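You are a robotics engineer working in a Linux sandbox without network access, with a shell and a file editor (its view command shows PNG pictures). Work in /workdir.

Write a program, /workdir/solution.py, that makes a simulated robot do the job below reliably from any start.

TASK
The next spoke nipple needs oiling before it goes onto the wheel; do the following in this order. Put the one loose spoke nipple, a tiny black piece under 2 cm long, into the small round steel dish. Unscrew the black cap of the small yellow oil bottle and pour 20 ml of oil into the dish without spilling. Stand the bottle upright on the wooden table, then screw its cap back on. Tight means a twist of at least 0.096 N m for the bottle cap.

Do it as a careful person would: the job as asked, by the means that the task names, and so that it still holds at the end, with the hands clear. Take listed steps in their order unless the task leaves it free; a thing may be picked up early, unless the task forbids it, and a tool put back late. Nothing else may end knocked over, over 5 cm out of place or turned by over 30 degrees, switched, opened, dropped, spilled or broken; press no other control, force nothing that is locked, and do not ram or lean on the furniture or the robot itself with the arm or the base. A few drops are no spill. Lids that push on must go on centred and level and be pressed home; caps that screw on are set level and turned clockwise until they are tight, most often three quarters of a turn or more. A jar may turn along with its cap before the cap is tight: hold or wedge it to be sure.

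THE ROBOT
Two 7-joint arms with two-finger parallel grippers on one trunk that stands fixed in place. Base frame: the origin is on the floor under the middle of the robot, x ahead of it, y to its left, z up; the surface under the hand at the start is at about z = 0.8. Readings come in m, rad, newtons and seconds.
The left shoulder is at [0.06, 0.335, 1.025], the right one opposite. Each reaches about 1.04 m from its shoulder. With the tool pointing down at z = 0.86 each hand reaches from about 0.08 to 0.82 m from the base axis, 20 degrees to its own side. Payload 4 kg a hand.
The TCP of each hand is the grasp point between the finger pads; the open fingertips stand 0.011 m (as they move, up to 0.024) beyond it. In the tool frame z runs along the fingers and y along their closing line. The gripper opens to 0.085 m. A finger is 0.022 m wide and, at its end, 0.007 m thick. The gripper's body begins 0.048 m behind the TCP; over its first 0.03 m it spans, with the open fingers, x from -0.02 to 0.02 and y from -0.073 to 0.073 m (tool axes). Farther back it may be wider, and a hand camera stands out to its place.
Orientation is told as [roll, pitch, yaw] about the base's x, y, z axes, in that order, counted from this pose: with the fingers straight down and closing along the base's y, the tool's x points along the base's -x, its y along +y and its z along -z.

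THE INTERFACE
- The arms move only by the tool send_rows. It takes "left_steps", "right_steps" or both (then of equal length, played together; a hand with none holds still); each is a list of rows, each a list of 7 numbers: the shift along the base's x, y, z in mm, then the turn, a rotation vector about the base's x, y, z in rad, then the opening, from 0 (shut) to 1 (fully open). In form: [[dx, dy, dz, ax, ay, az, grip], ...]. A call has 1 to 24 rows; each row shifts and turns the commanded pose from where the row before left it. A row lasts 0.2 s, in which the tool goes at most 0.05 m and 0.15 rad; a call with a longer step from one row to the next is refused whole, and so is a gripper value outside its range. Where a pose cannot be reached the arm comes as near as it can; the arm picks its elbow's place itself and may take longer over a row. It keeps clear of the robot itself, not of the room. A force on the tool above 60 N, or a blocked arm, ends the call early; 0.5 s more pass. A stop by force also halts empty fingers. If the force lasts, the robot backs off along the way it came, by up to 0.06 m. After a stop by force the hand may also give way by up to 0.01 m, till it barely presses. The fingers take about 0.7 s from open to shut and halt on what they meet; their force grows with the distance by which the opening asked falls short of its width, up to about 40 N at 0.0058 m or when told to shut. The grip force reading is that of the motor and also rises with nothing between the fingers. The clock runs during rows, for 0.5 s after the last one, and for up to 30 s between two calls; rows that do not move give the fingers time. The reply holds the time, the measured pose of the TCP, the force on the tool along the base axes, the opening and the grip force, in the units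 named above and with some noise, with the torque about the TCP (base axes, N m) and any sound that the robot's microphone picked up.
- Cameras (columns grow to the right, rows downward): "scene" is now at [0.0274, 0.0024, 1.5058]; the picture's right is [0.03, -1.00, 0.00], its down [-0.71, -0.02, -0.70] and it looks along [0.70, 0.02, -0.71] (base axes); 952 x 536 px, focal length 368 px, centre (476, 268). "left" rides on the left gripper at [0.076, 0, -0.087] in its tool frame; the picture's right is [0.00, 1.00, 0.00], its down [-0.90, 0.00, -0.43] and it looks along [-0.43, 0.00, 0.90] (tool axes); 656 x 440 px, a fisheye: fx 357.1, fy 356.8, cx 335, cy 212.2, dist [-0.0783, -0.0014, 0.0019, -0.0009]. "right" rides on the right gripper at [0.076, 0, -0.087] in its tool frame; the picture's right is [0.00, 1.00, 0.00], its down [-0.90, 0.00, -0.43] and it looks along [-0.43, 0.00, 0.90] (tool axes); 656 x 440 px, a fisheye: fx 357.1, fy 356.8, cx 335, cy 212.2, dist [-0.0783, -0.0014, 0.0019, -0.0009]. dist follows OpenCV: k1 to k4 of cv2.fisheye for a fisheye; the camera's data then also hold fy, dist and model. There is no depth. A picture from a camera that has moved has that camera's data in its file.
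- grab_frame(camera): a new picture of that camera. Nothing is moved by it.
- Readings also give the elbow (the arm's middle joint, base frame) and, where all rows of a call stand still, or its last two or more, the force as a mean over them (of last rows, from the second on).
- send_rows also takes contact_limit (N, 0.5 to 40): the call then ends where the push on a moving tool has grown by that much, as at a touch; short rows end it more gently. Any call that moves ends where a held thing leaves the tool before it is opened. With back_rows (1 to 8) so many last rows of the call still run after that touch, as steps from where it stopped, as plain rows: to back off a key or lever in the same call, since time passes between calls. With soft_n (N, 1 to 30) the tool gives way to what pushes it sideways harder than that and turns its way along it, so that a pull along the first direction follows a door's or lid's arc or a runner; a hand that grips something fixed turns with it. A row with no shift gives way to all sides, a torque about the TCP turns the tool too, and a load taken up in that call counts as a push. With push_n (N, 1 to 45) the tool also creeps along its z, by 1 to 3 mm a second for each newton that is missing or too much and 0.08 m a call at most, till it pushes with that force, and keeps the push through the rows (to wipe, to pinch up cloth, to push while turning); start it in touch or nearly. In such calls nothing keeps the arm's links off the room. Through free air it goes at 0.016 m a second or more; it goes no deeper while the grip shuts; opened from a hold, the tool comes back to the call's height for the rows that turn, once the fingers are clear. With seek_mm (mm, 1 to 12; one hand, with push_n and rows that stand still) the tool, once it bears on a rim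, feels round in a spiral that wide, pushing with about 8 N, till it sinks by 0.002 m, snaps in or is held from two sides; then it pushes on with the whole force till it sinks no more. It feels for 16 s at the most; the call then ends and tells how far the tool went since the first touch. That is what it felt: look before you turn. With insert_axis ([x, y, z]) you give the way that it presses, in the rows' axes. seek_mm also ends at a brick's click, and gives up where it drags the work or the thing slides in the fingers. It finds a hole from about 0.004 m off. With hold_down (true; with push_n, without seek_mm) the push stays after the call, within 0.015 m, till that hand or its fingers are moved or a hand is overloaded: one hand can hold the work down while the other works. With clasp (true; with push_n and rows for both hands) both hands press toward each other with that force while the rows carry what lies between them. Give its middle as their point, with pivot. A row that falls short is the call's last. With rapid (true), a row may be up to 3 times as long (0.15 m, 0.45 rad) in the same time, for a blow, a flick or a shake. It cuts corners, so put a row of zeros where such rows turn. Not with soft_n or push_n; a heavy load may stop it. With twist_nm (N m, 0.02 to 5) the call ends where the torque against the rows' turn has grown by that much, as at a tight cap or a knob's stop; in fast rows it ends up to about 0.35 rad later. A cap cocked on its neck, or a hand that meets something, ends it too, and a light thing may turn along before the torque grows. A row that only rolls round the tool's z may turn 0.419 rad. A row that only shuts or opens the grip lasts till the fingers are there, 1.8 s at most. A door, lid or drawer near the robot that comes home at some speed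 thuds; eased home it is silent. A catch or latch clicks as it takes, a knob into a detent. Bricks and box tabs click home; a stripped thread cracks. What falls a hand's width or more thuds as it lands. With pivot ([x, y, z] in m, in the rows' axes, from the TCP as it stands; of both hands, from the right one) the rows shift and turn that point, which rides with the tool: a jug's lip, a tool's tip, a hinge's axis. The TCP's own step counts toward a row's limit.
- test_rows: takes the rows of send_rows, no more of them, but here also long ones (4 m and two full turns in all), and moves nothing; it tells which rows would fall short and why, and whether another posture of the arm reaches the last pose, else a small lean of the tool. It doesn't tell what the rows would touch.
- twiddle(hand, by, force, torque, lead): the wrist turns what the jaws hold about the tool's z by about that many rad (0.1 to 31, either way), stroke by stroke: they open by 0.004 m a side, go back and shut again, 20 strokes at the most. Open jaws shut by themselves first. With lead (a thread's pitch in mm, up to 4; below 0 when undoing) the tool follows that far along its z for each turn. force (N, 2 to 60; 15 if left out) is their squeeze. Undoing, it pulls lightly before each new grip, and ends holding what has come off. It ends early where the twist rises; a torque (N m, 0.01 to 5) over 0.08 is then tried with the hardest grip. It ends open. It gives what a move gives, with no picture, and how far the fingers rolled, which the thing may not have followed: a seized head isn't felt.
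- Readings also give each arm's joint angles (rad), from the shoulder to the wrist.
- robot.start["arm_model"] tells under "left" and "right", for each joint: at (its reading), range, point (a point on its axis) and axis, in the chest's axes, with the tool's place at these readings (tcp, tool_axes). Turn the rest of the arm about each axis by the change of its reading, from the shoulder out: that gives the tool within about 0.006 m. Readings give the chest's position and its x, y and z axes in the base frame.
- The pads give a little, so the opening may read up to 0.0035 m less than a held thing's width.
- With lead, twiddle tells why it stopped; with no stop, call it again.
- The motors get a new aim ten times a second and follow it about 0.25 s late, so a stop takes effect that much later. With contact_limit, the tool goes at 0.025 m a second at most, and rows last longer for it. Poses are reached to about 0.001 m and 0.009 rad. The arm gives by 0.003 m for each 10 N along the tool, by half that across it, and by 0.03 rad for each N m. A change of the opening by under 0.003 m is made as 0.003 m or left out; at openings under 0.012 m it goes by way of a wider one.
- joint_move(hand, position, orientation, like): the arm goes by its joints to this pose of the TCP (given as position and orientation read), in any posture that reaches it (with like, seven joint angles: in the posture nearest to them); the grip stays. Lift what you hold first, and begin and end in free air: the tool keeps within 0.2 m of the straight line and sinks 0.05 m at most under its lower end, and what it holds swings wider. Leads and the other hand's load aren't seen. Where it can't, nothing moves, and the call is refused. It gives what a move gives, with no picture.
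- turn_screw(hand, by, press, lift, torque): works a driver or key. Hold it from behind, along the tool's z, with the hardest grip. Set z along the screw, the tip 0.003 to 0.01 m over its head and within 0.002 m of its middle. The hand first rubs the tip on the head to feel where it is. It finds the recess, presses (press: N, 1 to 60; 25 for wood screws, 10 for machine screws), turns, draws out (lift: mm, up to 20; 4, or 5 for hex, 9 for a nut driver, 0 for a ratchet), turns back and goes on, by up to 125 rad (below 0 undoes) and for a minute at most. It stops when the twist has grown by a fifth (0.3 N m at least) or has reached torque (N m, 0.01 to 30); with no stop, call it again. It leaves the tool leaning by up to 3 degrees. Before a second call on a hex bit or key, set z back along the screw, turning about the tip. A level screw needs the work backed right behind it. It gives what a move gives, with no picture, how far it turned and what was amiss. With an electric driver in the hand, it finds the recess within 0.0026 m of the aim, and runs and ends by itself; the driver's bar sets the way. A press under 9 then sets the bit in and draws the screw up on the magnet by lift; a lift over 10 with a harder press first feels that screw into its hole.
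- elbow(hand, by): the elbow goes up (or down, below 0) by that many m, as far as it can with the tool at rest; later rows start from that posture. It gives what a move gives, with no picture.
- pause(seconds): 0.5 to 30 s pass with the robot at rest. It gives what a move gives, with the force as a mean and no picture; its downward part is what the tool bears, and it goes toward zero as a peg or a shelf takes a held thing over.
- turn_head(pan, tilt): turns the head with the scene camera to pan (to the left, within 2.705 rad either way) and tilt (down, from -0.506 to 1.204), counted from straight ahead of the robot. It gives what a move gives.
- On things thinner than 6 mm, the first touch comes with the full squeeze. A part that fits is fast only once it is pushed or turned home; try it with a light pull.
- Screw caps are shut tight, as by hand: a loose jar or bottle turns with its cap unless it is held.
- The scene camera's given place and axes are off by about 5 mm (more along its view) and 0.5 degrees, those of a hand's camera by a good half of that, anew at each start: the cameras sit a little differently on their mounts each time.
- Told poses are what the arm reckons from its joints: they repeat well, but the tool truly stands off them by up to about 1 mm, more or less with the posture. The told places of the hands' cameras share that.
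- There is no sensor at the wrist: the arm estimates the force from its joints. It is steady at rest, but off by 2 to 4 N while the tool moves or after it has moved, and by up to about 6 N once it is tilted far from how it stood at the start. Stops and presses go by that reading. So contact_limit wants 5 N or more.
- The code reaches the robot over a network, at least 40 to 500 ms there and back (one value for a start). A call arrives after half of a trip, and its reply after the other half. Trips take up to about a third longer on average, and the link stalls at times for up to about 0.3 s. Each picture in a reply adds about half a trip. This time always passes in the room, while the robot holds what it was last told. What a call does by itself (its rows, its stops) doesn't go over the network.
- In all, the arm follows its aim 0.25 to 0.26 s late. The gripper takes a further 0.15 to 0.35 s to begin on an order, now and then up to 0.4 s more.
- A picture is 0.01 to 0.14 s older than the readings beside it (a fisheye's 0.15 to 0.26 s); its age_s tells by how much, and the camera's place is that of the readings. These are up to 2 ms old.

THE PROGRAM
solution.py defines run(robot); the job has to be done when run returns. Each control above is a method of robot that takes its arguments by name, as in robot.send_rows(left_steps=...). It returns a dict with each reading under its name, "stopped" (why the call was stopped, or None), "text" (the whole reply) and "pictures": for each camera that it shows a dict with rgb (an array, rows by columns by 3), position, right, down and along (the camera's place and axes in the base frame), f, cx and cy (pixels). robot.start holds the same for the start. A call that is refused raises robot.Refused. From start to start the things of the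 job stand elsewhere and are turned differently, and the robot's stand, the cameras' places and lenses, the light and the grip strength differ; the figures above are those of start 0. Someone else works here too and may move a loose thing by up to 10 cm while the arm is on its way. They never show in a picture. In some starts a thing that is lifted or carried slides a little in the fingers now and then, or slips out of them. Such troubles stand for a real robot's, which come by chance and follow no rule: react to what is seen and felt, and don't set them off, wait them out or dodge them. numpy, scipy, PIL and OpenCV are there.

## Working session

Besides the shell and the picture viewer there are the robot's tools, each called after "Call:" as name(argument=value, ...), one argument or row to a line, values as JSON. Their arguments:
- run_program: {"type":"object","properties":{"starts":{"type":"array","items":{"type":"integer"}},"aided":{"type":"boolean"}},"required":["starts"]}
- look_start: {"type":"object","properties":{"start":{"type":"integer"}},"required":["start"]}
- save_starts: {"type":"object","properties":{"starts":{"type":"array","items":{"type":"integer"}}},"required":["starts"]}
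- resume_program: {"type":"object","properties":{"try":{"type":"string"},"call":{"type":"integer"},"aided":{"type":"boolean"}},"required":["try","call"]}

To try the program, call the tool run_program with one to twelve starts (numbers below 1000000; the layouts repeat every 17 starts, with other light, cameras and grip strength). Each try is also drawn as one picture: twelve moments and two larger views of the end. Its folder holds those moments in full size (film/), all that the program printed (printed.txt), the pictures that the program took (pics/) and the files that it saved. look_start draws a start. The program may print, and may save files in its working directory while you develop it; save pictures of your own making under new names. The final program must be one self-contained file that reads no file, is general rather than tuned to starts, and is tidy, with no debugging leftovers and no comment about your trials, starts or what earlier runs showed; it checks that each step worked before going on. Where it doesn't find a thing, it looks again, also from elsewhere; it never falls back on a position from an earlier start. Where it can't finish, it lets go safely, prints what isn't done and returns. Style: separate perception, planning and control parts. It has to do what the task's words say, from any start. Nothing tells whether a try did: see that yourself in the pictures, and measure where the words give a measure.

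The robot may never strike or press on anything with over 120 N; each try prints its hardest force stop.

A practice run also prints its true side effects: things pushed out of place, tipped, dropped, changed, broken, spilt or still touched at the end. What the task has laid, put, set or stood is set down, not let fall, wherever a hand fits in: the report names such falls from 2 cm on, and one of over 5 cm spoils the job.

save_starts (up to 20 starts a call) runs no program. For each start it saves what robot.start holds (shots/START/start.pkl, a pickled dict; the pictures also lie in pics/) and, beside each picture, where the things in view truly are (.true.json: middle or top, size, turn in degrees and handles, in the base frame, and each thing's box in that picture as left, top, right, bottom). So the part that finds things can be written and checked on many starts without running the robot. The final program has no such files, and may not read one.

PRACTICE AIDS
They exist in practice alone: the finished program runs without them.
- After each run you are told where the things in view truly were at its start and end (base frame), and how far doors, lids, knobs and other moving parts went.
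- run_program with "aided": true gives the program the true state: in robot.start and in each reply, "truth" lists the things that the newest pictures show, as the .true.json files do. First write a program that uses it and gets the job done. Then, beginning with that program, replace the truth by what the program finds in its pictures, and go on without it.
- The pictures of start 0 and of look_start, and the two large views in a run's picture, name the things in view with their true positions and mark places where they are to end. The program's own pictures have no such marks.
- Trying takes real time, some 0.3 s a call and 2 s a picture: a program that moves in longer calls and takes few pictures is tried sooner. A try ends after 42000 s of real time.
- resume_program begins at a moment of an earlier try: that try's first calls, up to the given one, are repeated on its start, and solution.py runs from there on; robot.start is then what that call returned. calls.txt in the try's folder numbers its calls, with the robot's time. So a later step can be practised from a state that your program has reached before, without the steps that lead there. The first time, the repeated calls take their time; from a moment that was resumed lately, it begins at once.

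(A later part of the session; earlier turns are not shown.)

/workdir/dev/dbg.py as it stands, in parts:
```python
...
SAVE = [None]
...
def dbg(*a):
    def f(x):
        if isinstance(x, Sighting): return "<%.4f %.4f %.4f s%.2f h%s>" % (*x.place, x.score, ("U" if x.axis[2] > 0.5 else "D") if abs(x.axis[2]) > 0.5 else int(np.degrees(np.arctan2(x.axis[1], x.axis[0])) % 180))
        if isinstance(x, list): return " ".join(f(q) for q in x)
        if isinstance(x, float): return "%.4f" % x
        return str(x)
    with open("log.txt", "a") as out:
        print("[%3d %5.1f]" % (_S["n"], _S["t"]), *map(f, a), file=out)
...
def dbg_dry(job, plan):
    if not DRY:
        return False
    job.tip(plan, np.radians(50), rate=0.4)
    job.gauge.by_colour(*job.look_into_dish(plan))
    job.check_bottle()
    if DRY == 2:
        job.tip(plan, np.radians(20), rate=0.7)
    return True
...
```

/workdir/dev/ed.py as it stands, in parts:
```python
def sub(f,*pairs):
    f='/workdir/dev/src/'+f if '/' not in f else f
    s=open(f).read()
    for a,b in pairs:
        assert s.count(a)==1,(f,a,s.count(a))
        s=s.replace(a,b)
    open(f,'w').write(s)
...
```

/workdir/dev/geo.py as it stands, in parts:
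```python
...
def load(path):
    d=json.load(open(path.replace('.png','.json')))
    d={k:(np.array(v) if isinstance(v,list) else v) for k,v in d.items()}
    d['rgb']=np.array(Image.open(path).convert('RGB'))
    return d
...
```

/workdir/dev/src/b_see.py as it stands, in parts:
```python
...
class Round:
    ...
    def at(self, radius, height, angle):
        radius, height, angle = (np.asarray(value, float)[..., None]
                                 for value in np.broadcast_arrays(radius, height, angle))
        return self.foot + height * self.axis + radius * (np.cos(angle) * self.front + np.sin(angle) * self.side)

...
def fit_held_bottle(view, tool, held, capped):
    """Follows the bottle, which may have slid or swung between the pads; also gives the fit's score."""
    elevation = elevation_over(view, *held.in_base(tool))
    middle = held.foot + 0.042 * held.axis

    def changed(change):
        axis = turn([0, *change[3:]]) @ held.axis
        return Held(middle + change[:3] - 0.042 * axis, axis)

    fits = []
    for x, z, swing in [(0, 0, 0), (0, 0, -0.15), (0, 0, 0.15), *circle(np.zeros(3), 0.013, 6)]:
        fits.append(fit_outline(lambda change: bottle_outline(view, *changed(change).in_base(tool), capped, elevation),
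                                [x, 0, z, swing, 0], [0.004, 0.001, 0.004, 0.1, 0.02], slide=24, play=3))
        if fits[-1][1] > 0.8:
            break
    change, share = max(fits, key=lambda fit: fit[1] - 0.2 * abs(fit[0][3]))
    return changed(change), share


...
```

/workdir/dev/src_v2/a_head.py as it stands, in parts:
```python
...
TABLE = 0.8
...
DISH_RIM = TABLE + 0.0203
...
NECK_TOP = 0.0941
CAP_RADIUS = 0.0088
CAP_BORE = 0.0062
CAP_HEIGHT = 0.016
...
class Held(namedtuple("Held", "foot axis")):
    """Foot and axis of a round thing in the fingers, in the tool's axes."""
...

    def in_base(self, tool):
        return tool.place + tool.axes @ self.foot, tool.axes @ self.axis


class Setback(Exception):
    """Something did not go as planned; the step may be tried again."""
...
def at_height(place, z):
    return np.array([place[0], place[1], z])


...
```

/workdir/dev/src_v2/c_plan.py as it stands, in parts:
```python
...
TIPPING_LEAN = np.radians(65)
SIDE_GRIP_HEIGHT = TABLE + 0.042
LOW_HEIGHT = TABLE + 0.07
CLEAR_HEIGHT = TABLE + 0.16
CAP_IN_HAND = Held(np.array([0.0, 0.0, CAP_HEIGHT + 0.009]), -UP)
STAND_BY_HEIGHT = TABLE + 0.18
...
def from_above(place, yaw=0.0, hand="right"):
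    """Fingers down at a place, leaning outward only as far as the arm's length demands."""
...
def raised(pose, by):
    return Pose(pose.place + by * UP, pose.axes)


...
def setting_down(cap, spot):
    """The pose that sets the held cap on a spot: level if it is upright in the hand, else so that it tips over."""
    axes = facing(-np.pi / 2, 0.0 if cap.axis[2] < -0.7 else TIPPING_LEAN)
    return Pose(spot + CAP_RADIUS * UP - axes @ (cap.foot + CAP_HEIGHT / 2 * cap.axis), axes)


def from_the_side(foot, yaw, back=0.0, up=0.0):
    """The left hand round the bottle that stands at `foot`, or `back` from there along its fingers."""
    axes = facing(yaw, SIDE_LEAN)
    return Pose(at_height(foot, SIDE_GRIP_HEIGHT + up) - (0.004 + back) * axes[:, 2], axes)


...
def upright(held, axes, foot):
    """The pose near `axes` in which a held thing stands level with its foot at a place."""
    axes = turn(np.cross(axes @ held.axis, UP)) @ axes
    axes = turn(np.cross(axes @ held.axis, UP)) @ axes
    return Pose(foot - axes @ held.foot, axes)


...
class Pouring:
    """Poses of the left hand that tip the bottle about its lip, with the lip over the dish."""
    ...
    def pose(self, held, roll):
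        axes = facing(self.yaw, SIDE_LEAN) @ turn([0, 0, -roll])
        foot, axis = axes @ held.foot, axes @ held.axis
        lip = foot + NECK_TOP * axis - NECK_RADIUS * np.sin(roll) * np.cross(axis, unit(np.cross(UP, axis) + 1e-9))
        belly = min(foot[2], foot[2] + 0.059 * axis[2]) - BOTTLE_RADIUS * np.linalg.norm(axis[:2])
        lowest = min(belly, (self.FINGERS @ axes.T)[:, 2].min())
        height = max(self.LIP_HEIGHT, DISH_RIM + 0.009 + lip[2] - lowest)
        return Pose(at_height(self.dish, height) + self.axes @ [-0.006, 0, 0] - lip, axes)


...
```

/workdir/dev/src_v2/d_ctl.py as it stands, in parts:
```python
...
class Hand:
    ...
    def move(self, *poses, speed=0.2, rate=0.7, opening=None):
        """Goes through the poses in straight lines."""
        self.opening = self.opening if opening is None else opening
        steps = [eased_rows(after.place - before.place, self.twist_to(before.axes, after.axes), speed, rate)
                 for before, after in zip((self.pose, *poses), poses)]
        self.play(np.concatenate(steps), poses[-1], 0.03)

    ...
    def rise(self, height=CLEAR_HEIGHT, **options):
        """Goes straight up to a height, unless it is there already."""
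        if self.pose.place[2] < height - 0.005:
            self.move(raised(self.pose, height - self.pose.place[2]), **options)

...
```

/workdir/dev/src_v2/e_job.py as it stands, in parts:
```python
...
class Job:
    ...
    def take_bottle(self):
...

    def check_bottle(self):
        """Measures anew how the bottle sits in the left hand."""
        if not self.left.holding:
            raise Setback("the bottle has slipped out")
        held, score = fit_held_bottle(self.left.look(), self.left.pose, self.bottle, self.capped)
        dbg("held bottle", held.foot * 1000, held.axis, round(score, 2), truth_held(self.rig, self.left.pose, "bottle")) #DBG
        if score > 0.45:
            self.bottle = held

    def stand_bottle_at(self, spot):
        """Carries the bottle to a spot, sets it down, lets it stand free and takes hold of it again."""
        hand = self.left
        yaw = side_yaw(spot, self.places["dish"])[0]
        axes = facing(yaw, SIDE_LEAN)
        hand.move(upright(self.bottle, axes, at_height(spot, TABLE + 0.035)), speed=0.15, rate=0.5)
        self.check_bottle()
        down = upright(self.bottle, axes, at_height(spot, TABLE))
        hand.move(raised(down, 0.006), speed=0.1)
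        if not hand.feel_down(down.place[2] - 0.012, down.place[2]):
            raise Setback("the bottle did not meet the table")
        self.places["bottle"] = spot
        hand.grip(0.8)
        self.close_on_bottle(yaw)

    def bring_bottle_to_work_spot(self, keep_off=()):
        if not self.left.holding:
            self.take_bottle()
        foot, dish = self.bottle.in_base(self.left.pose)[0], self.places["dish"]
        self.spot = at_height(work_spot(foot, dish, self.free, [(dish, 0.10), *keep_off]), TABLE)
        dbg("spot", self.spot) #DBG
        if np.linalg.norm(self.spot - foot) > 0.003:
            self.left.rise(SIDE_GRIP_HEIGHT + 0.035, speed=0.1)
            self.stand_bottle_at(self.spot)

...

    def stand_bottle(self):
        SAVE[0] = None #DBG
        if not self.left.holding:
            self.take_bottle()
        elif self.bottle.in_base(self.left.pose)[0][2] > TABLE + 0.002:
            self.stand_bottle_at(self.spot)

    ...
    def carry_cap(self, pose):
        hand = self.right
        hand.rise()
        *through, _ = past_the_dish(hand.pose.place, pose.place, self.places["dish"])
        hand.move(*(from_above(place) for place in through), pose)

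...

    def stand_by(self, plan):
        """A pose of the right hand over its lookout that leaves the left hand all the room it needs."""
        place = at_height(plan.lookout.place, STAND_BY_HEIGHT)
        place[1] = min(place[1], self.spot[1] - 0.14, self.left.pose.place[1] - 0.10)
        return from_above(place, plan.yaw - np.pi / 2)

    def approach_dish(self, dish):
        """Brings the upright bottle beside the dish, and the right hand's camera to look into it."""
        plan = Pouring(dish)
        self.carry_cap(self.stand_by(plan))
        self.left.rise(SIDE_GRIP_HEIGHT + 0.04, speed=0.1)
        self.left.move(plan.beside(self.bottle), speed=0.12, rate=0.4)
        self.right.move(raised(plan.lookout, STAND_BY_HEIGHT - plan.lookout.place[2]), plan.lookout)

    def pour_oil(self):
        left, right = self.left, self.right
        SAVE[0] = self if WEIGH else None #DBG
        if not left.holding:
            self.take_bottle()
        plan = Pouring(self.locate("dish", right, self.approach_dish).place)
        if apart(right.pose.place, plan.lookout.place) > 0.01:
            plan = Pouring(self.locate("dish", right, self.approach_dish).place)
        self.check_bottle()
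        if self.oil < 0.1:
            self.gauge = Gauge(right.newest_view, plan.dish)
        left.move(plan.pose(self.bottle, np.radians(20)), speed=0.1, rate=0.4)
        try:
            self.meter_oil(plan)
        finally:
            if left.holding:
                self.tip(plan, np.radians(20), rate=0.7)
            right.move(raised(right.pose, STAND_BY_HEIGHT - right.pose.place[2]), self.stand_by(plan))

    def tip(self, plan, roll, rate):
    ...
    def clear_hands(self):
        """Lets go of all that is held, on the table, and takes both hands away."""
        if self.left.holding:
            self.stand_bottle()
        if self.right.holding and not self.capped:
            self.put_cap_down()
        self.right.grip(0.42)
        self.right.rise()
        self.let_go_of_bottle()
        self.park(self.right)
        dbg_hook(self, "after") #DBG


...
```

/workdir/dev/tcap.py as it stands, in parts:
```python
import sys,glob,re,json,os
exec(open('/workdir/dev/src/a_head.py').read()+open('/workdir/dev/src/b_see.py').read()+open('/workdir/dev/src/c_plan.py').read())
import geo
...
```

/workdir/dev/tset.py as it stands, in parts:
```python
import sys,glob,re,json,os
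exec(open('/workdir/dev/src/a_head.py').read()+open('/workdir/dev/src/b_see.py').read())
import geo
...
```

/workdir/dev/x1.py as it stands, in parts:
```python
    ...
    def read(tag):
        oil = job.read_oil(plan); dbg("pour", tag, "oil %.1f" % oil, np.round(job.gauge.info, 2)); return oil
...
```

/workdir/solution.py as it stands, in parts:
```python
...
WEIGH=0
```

```bash
cd /workdir/dev; cat > t_.py <<'E'
from ed import *
sub('c_plan.py',('''        height = max(self.LIP_HEIGHT, DISH_RIM + 0.009 + lip[2] - lowest)
''','''        room_to_slide = 0.02 * max(np.cos(roll), 0)
        height = max(self.LIP_HEIGHT, DISH_RIM + 0.009 + room_to_slide + lip[2] - lowest)
'''),
('''CAP_IN_HAND = ''','''GRIP_ON_BOTTLE = 0.042
CAP_IN_HAND = '''))
sub('c_plan.py',('GRIP_ON_BOTTLE = 0.042\n',''))
sub('e_job.py',
('''    def check_bottle(self):
        """Measures anew how the bottle sits in the left hand."""
''','''    def bottle_sits_well(self):
        """Measures anew how the bottle sits in the left hand; tells whether it can be poured like this."""
'''),
('''        if score > 0.45:
            self.bottle = held
''','''        slid = np.linalg.norm(held.middle(0.084) - self.bottle.middle(0.084))
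        if score > 0.6:
            self.bottle = held
        return score > 0.6 and slid < 0.01
'''),
('''at_height(spot, TABLE + 0.035)), speed=0.15, rate=0.5)
        self.check_bottle()
        down = upright(self.bottle, axes, at_height(spot, TABLE))
        hand.move(raised(down, 0.006), speed=0.1)
''','''at_height(spot, TABLE + 0.04)), speed=0.15, rate=0.5)
        margin = 0.008 if self.bottle_sits_well() else 0.02
        down = upright(self.bottle, axes, at_height(spot, TABLE))
        hand.move(raised(down, margin), speed=0.1)
'''),
('''        if not self.left.holding:
            self.take_bottle()
        elif self.bottle.in_base(self.left.pose)[0][2] > TABLE + 0.002:
            self.stand_bottle_at(self.spot)
''','''        if not self.left.holding:
            self.stand_by()
            self.take_bottle()
        elif self.bottle.in_base(self.left.pose)[0][2] > TABLE + 0.002:
            self.stand_by()
            self.stand_bottle_at(self.spot)
'''),
('''    def stand_bottle(self):
''','''    def stand_bottle(self):
        """Leaves the bottle standing on the table, newly gripped if it was in the air or had slipped out."""
'''),
('''    def stand_by(self, plan):
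        """A pose of the right hand over its lookout that leaves the left hand all the room it needs."""
        place = at_height(plan.lookout.place, STAND_BY_HEIGHT)
        place[1] = min(place[1], self.spot[1] - 0.14, self.left.pose.place[1] - 0.10)
        return from_above(place, plan.yaw - np.pi / 2)
''','''    def stand_by(self):
        """Takes the right hand to a place near its lookout that leaves the left hand all the room it needs."""
        plan = Pouring(self.places["dish"])
        place = at_height(plan.lookout.place, STAND_BY_HEIGHT)
        place[1] = min(place[1], self.spot[1] - 0.14, self.left.pose.place[1] - 0.10)
        self.right.rise(STAND_BY_HEIGHT)
        self.carry_cap(from_above(place, plan.yaw - np.pi / 2))
'''),
('''        plan = Pouring(dish)
        self.carry_cap(self.stand_by(plan))
''','''        self.places["dish"], plan = dish, Pouring(dish)
        self.stand_by()
'''),
('''        SAVE[0] = self if WEIGH else None #DBG
        if not left.holding:
            self.take_bottle()
''','''        self.stand_bottle()
        SAVE[0] = self if WEIGH else None #DBG
'''),
('''        self.check_bottle()
        if self.oil < 0.1:''','''        if not self.bottle_sits_well():
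            raise Setback("the bottle has slid in the fingers")
        if self.oil < 0.1:'''),
('''            right.move(raised(right.pose, STAND_BY_HEIGHT - right.pose.place[2]), self.stand_by(plan))
''',''))
sub('e_job.py',("held.middle(0.084) - self.bottle.middle(0.084)","held.at(SIDE_GRIP) - self.bottle.at(SIDE_GRIP)"),
("SIDE_GRIP_HEIGHT + 0.035","TABLE + SIDE_GRIP + 0.035"),("SIDE_GRIP_HEIGHT + 0.04","TABLE + SIDE_GRIP + 0.04"))
sub('a_head.py',('''    def in_base(self, tool):''','''    def at(self, height):
        return self.foot + height * self.axis

    def in_base(self, tool):'''),
('''CAP_RADIUS = 0.0088''','''SIDE_GRIP = 0.042
CAP_RADIUS = 0.0088'''))
sub('b_see.py',('''    middle = held.foot + 0.042 * held.axis

''','''
'''),("Held(middle + change[:3] - 0.042 * axis, axis)","Held(held.at(SIDE_GRIP) + change[:3] - SIDE_GRIP * axis, axis)"))
sub('c_plan.py',("SIDE_GRIP_HEIGHT = TABLE + 0.042\n",""),("SIDE_GRIP_HEIGHT + up","TABLE + SIDE_GRIP + up"),("(cap.foot + CAP_HEIGHT / 2 * cap.axis)","cap.at(CAP_HEIGHT / 2)"))
sub('./dbg.py',("job.check_bottle()","job.bottle_sits_well()"))
E
python3 t_.py; grep -n "SIDE_GRIP_HEIGHT\|check_bottle" src/*; python3 build.py dev DRY=1; cat tset.py tdet.py | head -70
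```

```text
1597 lines
import sys,glob,re,json,os
exec(open('/workdir/dev/src/a_head.py').read()+open('/workdir/dev/src/b_see.py').read())
import geo
dbg=lambda *a:None
np.set_printoptions(precision=3,suppress=True,linewidth=200)
def items(pat=('015*','016*','017*')):
    for p in pat:
        for r in sorted(glob.glob('/workdir/runs/'+p)):
            if r.endswith('59'): continue
            log=open(r+'/log.txt').read()
            m=re.search(r'sight dish.*T (\[[^]]*\])',log)
            if not m: continue
            T=np.array(eval(m.group(1)))
            mo=re.findall(r'mount right \[([^]]*)\]',log)
            mount=np.array(mo[-1].split(),float)/1000
            for f in sorted(glob.glob(r+'/pics/*_right.png')):
                j=json.load(open(f[:-3]+'json'))
                if apart(j['position'],T)<0.16 and j['position'][2]>0.955: yield f,T,mount
if __name__=='__main__':
    out=[]
    L=list(items()); print(len(L))
    for f,T,mount in L[::int(sys.argv[1])]:
        v=View(geo.load(f),mount)
        if not v.shows(v.project(circle(at_height(T,DISH_RIM),DISH_RADIUS))).all(): continue
        S=see_dish(v,around(T+[0.02,0.02,0],0.16))
        good=[s for s in S if apart(s.place,T)<0.006]; bad=[s for s in S if apart(s.place,T)>=0.006]
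        out.append((good[0].score if good else 0,bad[0].score if bad else 0,apart(good[0].place,T) if good else 0,f[14:]))
    a=np.array([o[:3] for o in out]); print(len(a),np.percentile(a[:,0],[0,5,25,50]),np.percentile(a[:,1],[50,95,100]),np.percentile(a[:,2],[50,95,100])*1000)
    print(' '.join('%s:%.2f'%(o[3].replace('/pics','').replace('_right.png','').replace('_start',':'),o[0]) for o in out if o[0]<0.5))
import pickle,json,time,sys,glob,os
exec(open('/workdir/dev/src/a_head.py').read()+open('/workdir/dev/src/b_see.py').read())
dbg=lambda *a:None
np.set_printoptions(precision=1,suppress=True,linewidth=200)
def pose(d,h): return Pose(np.array(d[h+'_position']),Rotation.from_euler('xyz',d[h+'_orientation']).as_matrix()@TOOL_DOWN)
E={'n':[],'d':[],'b':[]}
for s in sorted(int(os.path.basename(p)) for p in glob.glob('/workdir/shots/*')):
    d=pickle.load(open(f'/workdir/shots/{s}/start.pkl','rb')); T={}
    for c in ('left','right','scene'):
        for t in json.load(open(f'/workdir/shots/{s}/pics/000_{c}.true.json'))['things']: T[t['name']]=t
    tr={'n':np.array(T['lacing table']['top'])+[-0.133,-0.191,0.002],'d':np.array(T['nipple dish']['centre']),'b':np.array(T['oil bottle']['centre'])}
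    t0=time.time(); M={h:measure_mount(d['pictures'][h],pose(d,h)) for h in ('left','right')}
    V=[View(d['pictures'][h],M[h][0]) for h in M]+[View(d['pictures']['scene'])]
    line='%2d q %.2f %.2f'%(s,M['left'][1],M['right'][1])
    for k,f in (('n',see_nipple),('d',see_dish),('b',see_bottle)):
        S=[f(v) for v in V]; line+=' | '+k
        for i,ss in enumerate(S):
            good=[q for q in ss if apart(q.place,tr[k])<0.02]; bad=[q for q in ss if apart(q.place,tr[k])>=0.02]
            line+=' %2d/%2d'%(100*good[0].score if good else 0,100*bad[0].score if bad else 0)
            if good and i<2: E[k].append(apart(good[0].place,tr[k]))
        A=agree(sum(S,[]))
        line+=' OK' if A and apart(A[0].place,tr[k])<0.02 else ' **'
    print(line,'%.1fs'%(time.time()-t0))
for k in E: print(k,np.percentile(E[k],[50,90,100])*1000)
```

```bash
cd /workdir/dev; (python3 tset.py 3 > /tmp/ts.txt &  python3 tdet.py > /tmp/td.txt; wait); cat /tmp/ts.txt; grep -c OK /tmp/td.txt; grep '\*\*' /tmp/td.txt; tail -3 /tmp/td.txt
```

```text
356
106 [0.    0.631 0.725 0.821] [0.145 0.217 0.35 ] [1.798 2.732 3.077]
017:51/185:0.00
38
n [1.9 3.5 8.9]
d [2.5 4.1 7.2]
b [1.9 3.6 8.1]
```

Call:
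run_program(
  starts=[53,63,64,65,66,67,68,69],
  aided=true,
)

```text
start 53: the program ran to its end; ended at 186 s after 93 calls; force stops 0; side effects: none; picture: runs/024_start53/film.png
truly, at the start (base frame, m): nipple dish middle [0.424, -0.035, 0.811], turned -44.0 degrees; oil bottle middle [0.534, 0.206, 0.846], turned -78.0 degrees; lacing table top [0.69, 0.02, 0.8], turned -90.0 degrees; bottle cap middle [0.534, 0.206, 0.888], turned -78.0 degrees; spoke middle [0.598, 0.094, 0.802], turned 176.0 degrees; spoke middle [0.612, 0.084, 0.802], turned 4.0 degrees; spoke middle [0.626, 0.085, 0.802], turned 177.0 degrees; spoke middle [0.639, 0.068, 0.802], turned 4.0 degrees; spoke middle [0.654, 0.097, 0.802], turned 5.0 degrees; spoke middle [0.667, 0.079, 0.802], turned 4.0 degrees; spoke middle [0.681, 0.086, 0.802], turned 177.0 degrees; spoke middle [0.695, 0.078, 0.802], turned 177.0 degrees; spoke middle [0.71, 0.072, 0.802], turned 178.0 degrees; spoke middle [0.724, 0.074, 0.802], turned 178.0 degrees
truly, at the end (base frame, m): spoke nipple middle [0.421, -0.034, 0.81], turned -84.0 degrees; nipple dish middle [0.424, -0.035, 0.811], turned -44.0 degrees; oil bottle middle [0.48, 0.111, 0.846], turned -77.0 degrees; lacing table top [0.69, 0.02, 0.8], turned -90.0 degrees; bottle cap middle [0.48, 0.111, 0.888], turned 12.0 degrees; spoke middle [0.598, 0.094, 0.802], turned 176.0 degrees; spoke middle [0.612, 0.084, 0.802], turned 4.0 degrees; spoke middle [0.626, 0.085, 0.802], turned 177.0 degrees; spoke middle [0.654, 0.097, 0.802], turned 5.0 degrees; spoke middle [0.639, 0.068, 0.802], turned 4.0 degrees; spoke middle [0.667, 0.079, 0.802], turned 4.0 degrees; spoke middle [0.681, 0.086, 0.802], turned 177.0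 degrees; spoke middle [0.695, 0.078, 0.802], turned 177.0 degrees; spoke middle [0.71, 0.072, 0.802], turned 178.0 degrees; spoke middle [0.724, 0.074, 0.802], turned 178.0 degrees; spoke middle [0.736, 0.082, 0.802], turned 178.0 degrees
truly, parts that move: kitchen scale tare button slides from 0 (shut) to 2 (open) mm: -0 at the start, -0 to -0 on the way, -0 at the end
Done, with about 0 ml of oil in the dish.

start 63: the program ran to its end; ended at 225 s after 97 calls; force stops 0; side effects: none; picture: runs/024_start63/film.png
truly, at the start (base frame, m): nipple dish middle [0.487, -0.144, 0.811], turned -97.0 degrees; oil bottle middle [0.515, 0.276, 0.846], turned -33.0 degrees; lacing table top [0.69, 0.02, 0.8], turned -90.0 degrees; bottle cap middle [0.515, 0.276, 0.888], turned -33.0 degrees; spoke middle [0.598, 0.094, 0.802], turned 176.0 degrees; spoke middle [0.612, 0.084, 0.802], turned 4.0 degrees; spoke middle [0.626, 0.085, 0.802], turned 177.0 degrees; spoke middle [0.639, 0.068, 0.802], turned 4.0 degrees; spoke middle [0.654, 0.097, 0.802], turned 5.0 degrees; spoke middle [0.667, 0.079, 0.802], turned 4.0 degrees; spoke middle [0.681, 0.086, 0.802], turned 177.0 degrees; spoke middle [0.695, 0.078, 0.802], turned 177.0 degrees
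truly, at the end (base frame, m): spoke nipple middle [0.486, -0.144, 0.81], turned -82.0 degrees; nipple dish middle [0.487, -0.144, 0.811], turned -97.0 degrees; oil bottle middle [0.46, 0.13, 0.846], turned -42.0 degrees; lacing table top [0.69, 0.02, 0.8], turned -90.0 degrees; bottle cap middle [0.46, 0.13, 0.889], turned 57.0 degrees; spoke middle [0.598, 0.094, 0.802], turned 176.0 degrees; spoke middle [0.612, 0.084, 0.802], turned 4.0 degrees; spoke middle [0.626, 0.085, 0.802], turned 177.0 degrees; spoke middle [0.654, 0.097, 0.802], turned 5.0 degrees; spoke middle [0.639, 0.068, 0.802], turned 4.0 degrees; spoke middle [0.667, 0.079, 0.802], turned 4.0 degrees; spoke middle [0.681, 0.086, 0.802], turned 177.0 degrees; spoke middle [0.695, 0.078, 0.802], turned 177.0 degrees; spoke middle [0.71, 0.072, 0.802], turned 178.0 degrees; spoke middle [0.724, 0.074, 0.802], turned 178.0 degrees; spoke middle [0.736, 0.082, 0.802], turned 178.0 degrees
truly, parts that move: kitchen scale tare button slides from 0 (shut) to 2 (open) mm: -0 at the start, -0 to -0 on the way, -0 at the end
Done, with about 0 ml of oil in the dish.

start 64: the program ran to its end; ended at 252 s after 111 calls; force stops 0; side effects: none; picture: runs/024_start64/film.png
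truly, at the start (base frame, m): spoke nipple middle [0.507, -0.121, 0.803], turned -91.0 degrees; nipple dish middle [0.407, 0.104, 0.811], turned 100.0 degrees; oil bottle middle [0.366, 0.286, 0.846], turned 70.0 degrees; lacing table top [0.64, 0.07, 0.8], turned -90.0 degrees; bottle cap middle [0.366, 0.286, 0.888], turned 70.0 degrees; spoke middle [0.548, 0.144, 0.802], turned 176.0 degrees; spoke middle [0.562, 0.134, 0.802], turned 4.0 degrees; spoke middle [0.576, 0.135, 0.802], turned 177.0 degrees; spoke middle [0.589, 0.118, 0.802], turned 4.0 degrees; spoke middle [0.604, 0.147, 0.802], turned 5.0 degrees; spoke middle [0.617, 0.129, 0.802], turned 4.0 degrees; shop rag middle [0.625, 0.552, 0.801], its own corners [[0.521, 0.594, 0.801], [0.522, 0.594, 0.803], [0.721, 0.603, 0.802], [0.72, 0.605, 0.801]], 52% lying open; spoke middle [0.631, 0.136, 0.802], turned 177.0 degrees; spoke middle [0.645, 0.128, 0.802], turned 177.0 degrees; spoke middle [0.66, 0.122, 0.802], turned 178.0 degrees; spoke middle [0.674, 0.124, 0.802], turned 178.0 degrees
truly, at the end (base frame, m): spoke nipple middle [0.405, 0.106, 0.81], turned -88.0 degrees; nipple dish middle [0.407, 0.104, 0.811], turned 100.0 degrees; oil bottle middle [0.33, 0.21, 0.846], turned 69.0 degrees; lacing table top [0.64, 0.07, 0.8], turned -90.0 degrees; bottle cap middle [0.33, 0.21, 0.889], turned 158.0 degrees; spoke middle [0.548, 0.144, 0.802], turned 176.0 degrees; spoke middle [0.562, 0.134, 0.802], turned 4.0 degrees; spoke middle [0.576, 0.135, 0.802], turned 177.0 degrees; spoke middle [0.604, 0.147, 0.802], turned 5.0 degrees; spoke middle [0.589, 0.118, 0.802], turned 4.0 degrees; spoke middle [0.617, 0.129, 0.802], turned 4.0 degrees; kitchen scale tare button middle [0.445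, -0.624, 0.879], slid to -0.0 (shut 0.0, open 0.002); spoke middle [0.631, 0.136, 0.802], turned 177.0 degrees; spoke key middle [0.633, -0.432, 0.804], turned 30.0 degrees; spoke middle [0.645, 0.128, 0.802], turned 177.0 degrees; spoke middle [0.66, 0.122, 0.802], turned 178.0 degrees
truly, parts that move: kitchen scale tare button slides from 0 (shut) to 2 (open) mm: -0 at the start, -0 to -0 on the way, -0 at the end
Setback: the left hand was stopped in row 4 (left hand): the held thing left the tool; the commanded pose is now the measured one.
Done, with about 0 ml of oil in the dish.

start 65: the program ran to its end; ended at 200 s after 91 calls; force stops 0; side effects: none; picture: runs/024_start65/film.png
truly, at the start (base frame, m): nipple dish middle [0.374, -0.002, 0.811], turned 47.0 degrees; oil bottle middle [0.338, 0.25, 0.846], turned -88.0 degrees; lacing table top [0.64, -0.03, 0.8], turned -90.0 degrees; bottle cap middle [0.338, 0.25, 0.888], turned -88.0 degrees; spoke middle [0.548, 0.044, 0.802], turned 176.0 degrees; spoke middle [0.562, 0.034, 0.802], turned 4.0 degrees; spoke middle [0.576, 0.035, 0.802], turned 177.0 degrees; spoke middle [0.589, 0.018, 0.802], turned 4.0 degrees; spoke middle [0.604, 0.047, 0.802], turned 5.0 degrees; spoke middle [0.617, 0.029, 0.802], turned 4.0 degrees; spoke middle [0.631, 0.036, 0.802], turned 177.0 degrees; spoke middle [0.645, 0.028, 0.802], turned 177.0 degrees
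truly, at the end (base frame, m): spoke nipple middle [0.373, -0.002, 0.81], turned -84.0 degrees; nipple dish middle [0.374, -0.002, 0.811], turned 47.0 degrees; oil bottle middle [0.331, 0.201, 0.846], turned -93.0 degrees; lacing table top [0.64, -0.03, 0.8], turned -90.0 degrees; bottle cap middle [0.331, 0.201, 0.888], turned -4.0 degrees; spoke middle [0.548, 0.044, 0.802], turned 176.0 degrees; spoke middle [0.562, 0.034, 0.802], turned 4.0 degrees; spoke middle [0.576, 0.035, 0.802], turned 177.0 degrees; shop rag middle [0.625, 0.452, 0.801], its own corners [[0.521, 0.494, 0.801], [0.522, 0.494, 0.803], [0.721, 0.503, 0.802], [0.72, 0.506, 0.801]], 52% lying open; spoke middle [0.604, 0.047, 0.802], turned 5.0 degrees; spoke middle [0.589, 0.018, 0.802], turned 4.0 degrees; spoke middle [0.617, 0.029, 0.802], turned 4.0 degrees; spoke key middle [0.633, -0.532, 0.804], turned 30.0 degrees; spoke middle [0.631, 0.036, 0.802], turned 177.0 degrees; spoke middle [0.645, 0.028, 0.802], turned 177.0 degrees; spoke middle [0.66, 0.022, 0.802], turned 178.0 degrees
truly, parts that move: kitchen scale tare button slides from 0 (shut) to 2 (open) mm: -0 at the start, -0 to -0 on the way, -0 at the end
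Done, with about 0 ml of oil in the dish.

start 66: the program ran to its end; ended at 240 s after 119 calls; force stops 0; side effects: none; picture: runs/024_start66/film.png
truly, at the start (base frame, m): nipple dish middle [0.422, -0.249, 0.811], turned -97.0 degrees; oil bottle middle [0.487, 0.028, 0.846], turned 81.0 degrees; lacing table top [0.74, -0.03, 0.8], turned -90.0 degrees; bottle cap middle [0.487, 0.028, 0.888], turned 81.0 degrees; spoke middle [0.648, 0.044, 0.802], turned 176.0 degrees; spoke middle [0.662, 0.034, 0.802], turned 4.0 degrees
truly, at the end (base frame, m): spoke nipple middle [0.421, -0.249, 0.81], turned -83.0 degrees; nipple dish middle [0.422, -0.249, 0.811], turned -97.0 degrees; oil bottle middle [0.485, 0.028, 0.846], turned 75.0 degrees; lacing table top [0.74, -0.03, 0.8], turned -90.0 degrees; bottle cap middle [0.485, 0.028, 0.889], turned 78.0 degrees; spoke middle [0.648, 0.044, 0.802], turned 176.0 degrees; spoke middle [0.662, 0.034, 0.802], turned 4.0 degrees; spoke middle [0.676, 0.035, 0.802], turned 177.0 degrees; spoke middle [0.689, 0.018, 0.802], turned 4.0 degrees; spoke middle [0.704, 0.047, 0.802], turned 5.0 degrees; spoke middle [0.717, 0.029, 0.802], turned 4.0 degrees; spoke middle [0.731, 0.036, 0.802], turned 177.0 degrees; spoke middle [0.745, 0.028, 0.802], turned 177.0 degrees; spoke middle [0.76, 0.022, 0.802], turned 178.0 degrees; spoke middle [0.774, 0.024, 0.802], turned 178.0 degrees; spoke middle [0.786, 0.032, 0.802], turned 178.0 degrees
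truly, parts that move: kitchen scale tare button slides from 0 (shut) to 2 (open) mm: -0 at the start, -0 to -0 on the way, -0 at the end
Setback: the cap has slid in the fingers.
Done, with about 0 ml of oil in the dish.

start 67: the program ran to its end; ended at 218 s after 85 calls; force stops 0; side effects: none; picture: runs/024_start67/film.png
truly, at the start (base frame, m): nipple dish middle [0.385, 0.112, 0.811], turned -156.0 degrees; oil bottle middle [0.539, -0.089, 0.846], turned 1.0 degrees; lacing table top [0.69, -0.03, 0.8], turned -90.0 degrees; bottle cap middle [0.539, -0.089, 0.888], turned 1.0 degrees; spoke middle [0.598, 0.044, 0.802], turned 176.0 degrees
truly, at the end (base frame, m): spoke nipple middle [0.384, 0.112, 0.81], turned -84.0 degrees; nipple dish middle [0.385, 0.112, 0.811], turned -156.0 degrees; oil bottle middle [0.54, -0.089, 0.846], turned 2.0 degrees; lacing table top [0.69, -0.03, 0.8], turned -90.0 degrees; bottle cap middle [0.54, -0.089, 0.888], turned 90.0 degrees; spoke middle [0.598, 0.044, 0.802], turned 176.0 degrees; spoke middle [0.612, 0.034, 0.802], turned 4.0 degrees; spoke middle [0.626, 0.035, 0.802], turned 177.0 degrees; spoke middle [0.639, 0.018, 0.802], turned 4.0 degrees; spoke middle [0.654, 0.047, 0.802], turned 5.0 degrees; spoke middle [0.667, 0.029, 0.802], turned 4.0 degrees; spoke middle [0.681, 0.036, 0.802], turned 177.0 degrees; spoke middle [0.695, 0.028, 0.802], turned 177.0 degrees; spoke middle [0.71, 0.022, 0.802], turned 178.0 degrees; spoke middle [0.724, 0.024, 0.802], turned 178.0 degrees; spoke middle [0.736, 0.033, 0.802], turned 178.0 degrees
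truly, parts that move: kitchen scale tare button slides from 0 (shut) to 2 (open) mm: -0 at the start, -0 to -0 on the way, -0 at the end
Done, with about 0 ml of oil in the dish.

start 68: the program ran to its end; ended at 200 s after 95 calls; force stops 0; side effects: none; picture: runs/024_start68/film.png
truly, at the start (base frame, m): nipple dish middle [0.655, -0.176, 0.811], turned 51.0 degrees; oil bottle middle [0.553, 0.348, 0.846], turned -78.0 degrees; lacing table top [0.69, 0.02, 0.8], turned -90.0 degrees; bottle cap middle [0.553, 0.348, 0.888], turned -78.0 degrees; spoke middle [0.612, 0.084, 0.802], turned 4.0 degrees; spoke middle [0.598, 0.094, 0.802], turned 176.0 degrees; spoke middle [0.639, 0.068, 0.802], turned 4.0 degrees; spoke middle [0.626, 0.085, 0.802], turned 177.0 degrees
truly, at the end (base frame, m): spoke nipple middle [0.653, -0.176, 0.81], turned -85.0 degrees; nipple dish middle [0.655, -0.176, 0.811], turned 51.0 degrees; oil bottle middle [0.482, 0.111, 0.846], turned -76.0 degrees; lacing table top [0.69, 0.02, 0.8], turned -90.0 degrees; bottle cap middle [0.482, 0.111, 0.889], turned 13.0 degrees; spoke middle [0.598, 0.094, 0.802], turned 176.0 degrees; spoke middle [0.612, 0.084, 0.802], turned 4.0 degrees; spoke middle [0.626, 0.085, 0.802], turned 177.0 degrees; spoke middle [0.654, 0.097, 0.802], turned 5.0 degrees; spoke middle [0.639, 0.068, 0.802], turned 4.0 degrees; spoke middle [0.667, 0.079, 0.802], turned 4.0 degrees; spoke middle [0.681, 0.086, 0.802], turned 177.0 degrees; spoke middle [0.695, 0.078, 0.802], turned 177.0 degrees; spoke middle [0.71, 0.072, 0.802], turned 178.0 degrees; spoke middle [0.724, 0.074, 0.802], turned 178.0 degrees; spoke middle [0.736, 0.082, 0.802], turned 178.0 degrees
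truly, parts that move: kitchen scale tare button slides from 0 (shut) to 2 (open) mm: -0 at the start, -0 to -0 on the way, -0 at the end
Done, with about 0 ml of oil in the dish.

start 69: the program ran to its end; ended at 223 s after 91 calls; force stops 0; side effects: none; picture: runs/024_start69/film.png
truly, at the start (base frame, m): spoke nipple middle [0.557, -0.121, 0.803], turned -91.0 degrees; nipple dish middle [0.39, -0.059, 0.811], turned 72.0 degrees; oil bottle middle [0.553, 0.281, 0.846], turned -53.0 degrees; lacing table top [0.69, 0.07, 0.8], turned -90.0 degrees; bottle cap middle [0.553, 0.281, 0.888], turned -53.0 degrees; spoke middle [0.598, 0.144, 0.802], turned 176.0 degrees; spoke middle [0.612, 0.134, 0.802], turned 4.0 degrees; spoke middle [0.626, 0.135, 0.802], turned 177.0 degrees; spoke middle [0.654, 0.147, 0.802], turned 5.0 degrees; spoke middle [0.639, 0.118, 0.802], turned 4.0 degrees; spoke middle [0.667, 0.129, 0.802], turned 4.0 degrees; spoke middle [0.681, 0.136, 0.802], turned 177.0 degrees; spoke middle [0.695, 0.128, 0.802], turned 177.0 degrees; spoke middle [0.71, 0.122, 0.802], turned 178.0 degrees; spoke middle [0.724, 0.124, 0.802], turned 178.0 degrees; spoke middle [0.736, 0.132, 0.802], turned 178.0 degrees
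truly, at the end (base frame, m): spoke nipple middle [0.388, -0.058, 0.81], turned -82.0 degrees; nipple dish middle [0.39, -0.059, 0.811], turned 72.0 degrees; oil bottle middle [0.46, 0.13, 0.846], turned -50.0 degrees; lacing table top [0.69, 0.07, 0.8], turned -90.0 degrees; bottle cap middle [0.46, 0.13, 0.889], turned 38.0 degrees; spoke middle [0.598, 0.144, 0.802], turned 176.0 degrees; spoke middle [0.612, 0.134, 0.802], turned 4.0 degrees; spoke middle [0.626, 0.135, 0.802], turned 177.0 degrees; spoke middle [0.639, 0.118, 0.802], turned 4.0 degrees; spoke middle [0.654, 0.147, 0.802], turned 5.0 degrees; spoke middle [0.667, 0.129, 0.802], turned 4.0 degrees; spoke middle [0.681, 0.136, 0.802], turned 177.0 degrees; spoke middle [0.695, 0.128, 0.802], turned 177.0 degrees; spoke middle [0.71, 0.122, 0.802], turned 178.0 degrees; spoke middle [0.724, 0.124, 0.802], turned 178.0 degrees; spoke middle [0.736, 0.132, 0.802], turned 178.0 degrees
truly, parts that move: kitchen scale tare button slides from 0 (shut) to 2 (open) mm: -0 at the start, -0 to -0 on the way, -0 at the end
Done, with about 0 ml of oil in the dish.
```

```bash
cd /workdir; python3 dev/chk.py 024 | cut -c1-220; grep -h -B3 -A6 "left the tool" runs/022_start40/log.txt | grep -v -E "capfits|heights" | cut -c1-200; grep -H "left the tool" runs/*/log.txt | grep -v SETBACK | cut -c1-140; grep -A12 "held cap" runs/024_start66/log.txt | head -3 | cut -c1-200
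```

```text
024_start53 | cap z 22.0 | bot -41,15 -43,16 -42,16 -43,16 | sunk 11 | tw -7.0 4.7 0.0 | proud -0.2 | n 5 | reach 0
024_start63 | cap z 24.5 | bot -42,16 -42,16 -42,16 -42,15 | sunk 10 | tw -7.0 4.7 0.0 | proud -0.2 | n 5 | reach 0
024_start64 | bottle MOVED 80 | cap z 25.4 | bot -42,15 -41,15 -40,15 -42,15 | sunk 2 11 | tw -7.3 4.6 0.0 | proud -0.3 | n 6 | reach 0 | SETBACK the left hand was stopped in row 4 (left hand): the held thing left the to
024_start65 | cap z 26.1 | bot -41,17 -41,16 -41,16 -43,18 | sunk 11 | tw -7.3 4.6 0.0 | proud 0.0 | n 5 | reach 0
024_start66 | cap z 20.0 28.0 | bot -43,17 -40,16 -44,14 | sunk 3 12 | tw -7.2 4.8 0.0 | proud -0.0 | n 7 | reach 0 | SETBACK the cap has slid in the fingers
024_start67 | cap z 25.8 | bot -40,15 -40,15 -41,15 | sunk 11 | tw -7.0 4.7 0.0 | proud -0.0 | n 5 | reach 0
024_start68 | cap z 26.1 | bot -42,15 -40,15 -43,15 -41,16 | sunk 2 11 | tw -7.0 4.7 0.0 | proud -0.2 | n 5 | reach 0
024_start69 | cap z 26.7 | bot -42,16 -39,17 -38,17 -41,17 | sunk 11 | tw -7.0 4.7 0.0 | proud -0.2 | n 5 | reach 0
[124 261.1] confirm bottle <0.5108 0.0005 0.7996 s0.70 hU> T [0.51, 0.0, 0.846] tilt 0 z [0.8, 0.893]
[126 263.7] close on <0.5105 0.0007 0.7996 s0.86 hU> T [0.51, 0.0, 0.846] tilt 0 z [0.8, 0.893]
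[128 266.2] spot [0.5118 0.0003 0.8   ]
[129 268.5] send_rows right [ 0.4454 -0.3467  0.9504] w 0.0000 q7 2.9640 stopped in row 5 (right hand): the held thing left the tool; the commanded pose is now the measured one
[129 268.5] SETBACK the right hand was stopped in row 5 (right hand): the held thing left the tool; the commanded pose is now the measured one
[129 268.5] STEP screw_cap_on
[135 279.3] sight cap <0.4939 -0.3597 0.8077 s0.96 hD> <0.5431 -0.4577 0.8078 s0.43 h55> T [0.496, -0.36, 0.808] tilt 180 z [0.8, 0.816]
runs/016_start58/log.txt:[ 36  53.4] send_rows left [0.4727 0.1277 0.8803] w 0.0192 q7 2.8330 stopped in row 5 (left hand): the held thing l
runs/017_start56/log.txt:[106 153.6] send_rows right [ 0.4577 -0.1954  1.0529] w 0.0000 q7 2.6020 heard: thud | stopped in row 7 (right hand
runs/017_start59/log.txt:[ 54 100.0] send_rows right [ 0.481  -0.5505  1.0199] w 0.0000 q7 2.4450 stopped in row 8 (right hand): the held th
runs/019_start56/log.txt:[ 57 127.4] send_rows left [0.3796 0.0022 0.8832] w 0.0090 q7 3.0630 stopped in row 9 (left hand): the held thing l
runs/022_start40/log.txt:[129 268.5] send_rows right [ 0.4454 -0.3467  0.9504] w 0.0000 q7 2.9640 stopped in row 5 (right hand): the held th
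runs/023_start53/log.txt:[ 57 109.6] send_rows left [0.4803 0.1125 0.8844] w 0.0128 q7 2.8270 stopped in row 4 (left hand): the held thing l
runs/023_start56/log.txt:[ 59 127.8] send_rows left [0.3801 0.0044 0.8838] w 0.0131 q7 3.0600 stopped in row 9 (left hand): the held thing l
runs/023_start62/log.txt:[ 37  48.0] send_rows left [0.4568 0.2199 0.8772] w 0.0256 q7 2.8590 stopped in row 4 (left hand): the held thing l
runs/024_start64/log.txt:[ 55 138.9] send_rows left [0.3297 0.2125 0.8825] w 0.0257 q7 2.6720 stopped in row 4 (left hand): the held thing l
[ 70 133.9] held cap [-1.5254 -0.1408 20.0694] [-0. -0. -1.] 0.5700 T centre [ 0.4  0.9 10.6] tilt 2
[ 74 142.4] send_rows right [ 0.4701 -0.1482  0.8241] w 0.0172 q7 1.0090 stopped in row 7 (right hand): TOUCH
[ 76 145.3] SETBACK the cap has slid in the fingers
```

```bash
cd /workdir; for p in 01 02; do python3 dev/chk.py $p 2>/dev/null | grep -E "MOVED" | sed -E 's/\| cap z.*(SETBACK.{0,40}).*/\1/; s/\| cap z.*//' ; done | head -40; ls runs | wc -l
```

```text
010_start0 | nipple MOVED 97 SETBACK the right hand fell short of its place
016_start58 | bottle MOVED 49 SETBACK the bottle is not between the fingers
017_start59 | bottle MOVED 583 SETBACK the bottle is nowhere to be seen
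019_start56 | bottle MOVED 275 SETBACK the left hand was stopped in row 9 (lef
021_start40 | bottle MOVED 157 SETBACK the right hand fell short of its place
021_start47 | bottle MOVED 83 
022_start31 | bottle MOVED 56 
022_start40 | bottle MOVED 158 SETBACK the right hand was stopped in row 5 (ri
022_start47 | bottle MOVED 83 
023_start53 | bottle MOVED 111 SETBACK the left hand was stopped in row 4 (lef
023_start56 | bottle MOVED 275 SETBACK the left hand was stopped in row 9 (lef
023_start58 | bottle MOVED 66 SETBACK the bottle is not between the fingers
024_start64 | bottle MOVED 80 SETBACK the left hand was stopped in row 4 (lef
75
```

```bash
cd /workdir; python3 - <<'E'
import glob,re,json,numpy as np
for r in sorted(glob.glob('runs/0[12]*')):
    try: log=open(r+'/log.txt').read()
    except: continue
    s=int(r.split('start')[1])%17; T={}
    for c in ('left','right','scene'):
        for t in json.load(open(f'shots/{s}/pics/000_{c}.true.json'))['things']: T[t['name']]=t
    tr={'nipple':np.array(T['lacing table']['top'])+[-0.133,-0.191,0.002],'dish':np.array(T['nipple dish']['centre']),'bottle':np.array(T['oil bottle']['centre'])}
    o=[]
    for th in tr:
        m=re.findall(r'(?:sight|confirm) %s <(\S+) (\S+)'%th,log)[:2]
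        d=[np.linalg.norm(np.array(x,float)-tr[th][:2]) for x in m]
        if d and max(d)>0.006: o.append('%s %s'%(th,np.round(np.array(d)*1000)))
    if o: print(r,o)
E
```

```text
runs/010_start3 ['dish [6. 1.]']
runs/016_start59 ['dish [55. 55.]']
runs/017_start51 ['dish [59. 57.]']
runs/017_start56 ['dish [63. 94.]']
runs/017_start59 ['dish [58. 59.]']
```

```bash
cd /workdir; grep -E "nipple|SETBACK" runs/010_start0/log.txt | cut -c1-200 | head -20
```

```text
[  0   0.0] STEP put_nipple_in_dish
[  3   8.0] sight nipple <0.5562 -0.1712 0.8030 s0.97> <0.6727 -0.3194 0.8030 s0.06> T [0.557, -0.171, 0.803] tilt 83 z [0.797, 0.808]
[  5  11.0] confirm nipple <0.5564 -0.1707 0.8030 s0.77> T [0.557, -0.171, 0.803] tilt 83 z [0.797, 0.808]
[  7  13.1] confirm nipple <0.5565 -0.1706 0.8030 s0.20> T [0.557, -0.171, 0.803] tilt 83 z [0.797, 0.808]
[ 22  35.2] SETBACK the nipple is not in the dish
[ 22  35.2] STEP put_nipple_in_dish
[ 27  40.4] sight nipple <0.6560 -0.1767 0.8030 s0.17> <0.7730 -0.3301 0.8030 s0.08> T [0.654, -0.176, 0.81] tilt 83 z [0.804, 0.815]
[ 42  57.8] SETBACK the nipple is nowhere to be seen
[ 42  57.8] STEP put_nipple_in_dish
[ 44  63.2] SETBACK the right hand fell short of its place
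[ 44  63.2] STEP put_nipple_in_dish
[ 46  65.2] SETBACK the right hand fell short of its place
[ 46  65.2] STEP put_nipple_in_dish
[ 48  67.3] SETBACK the right hand fell short of its place
```

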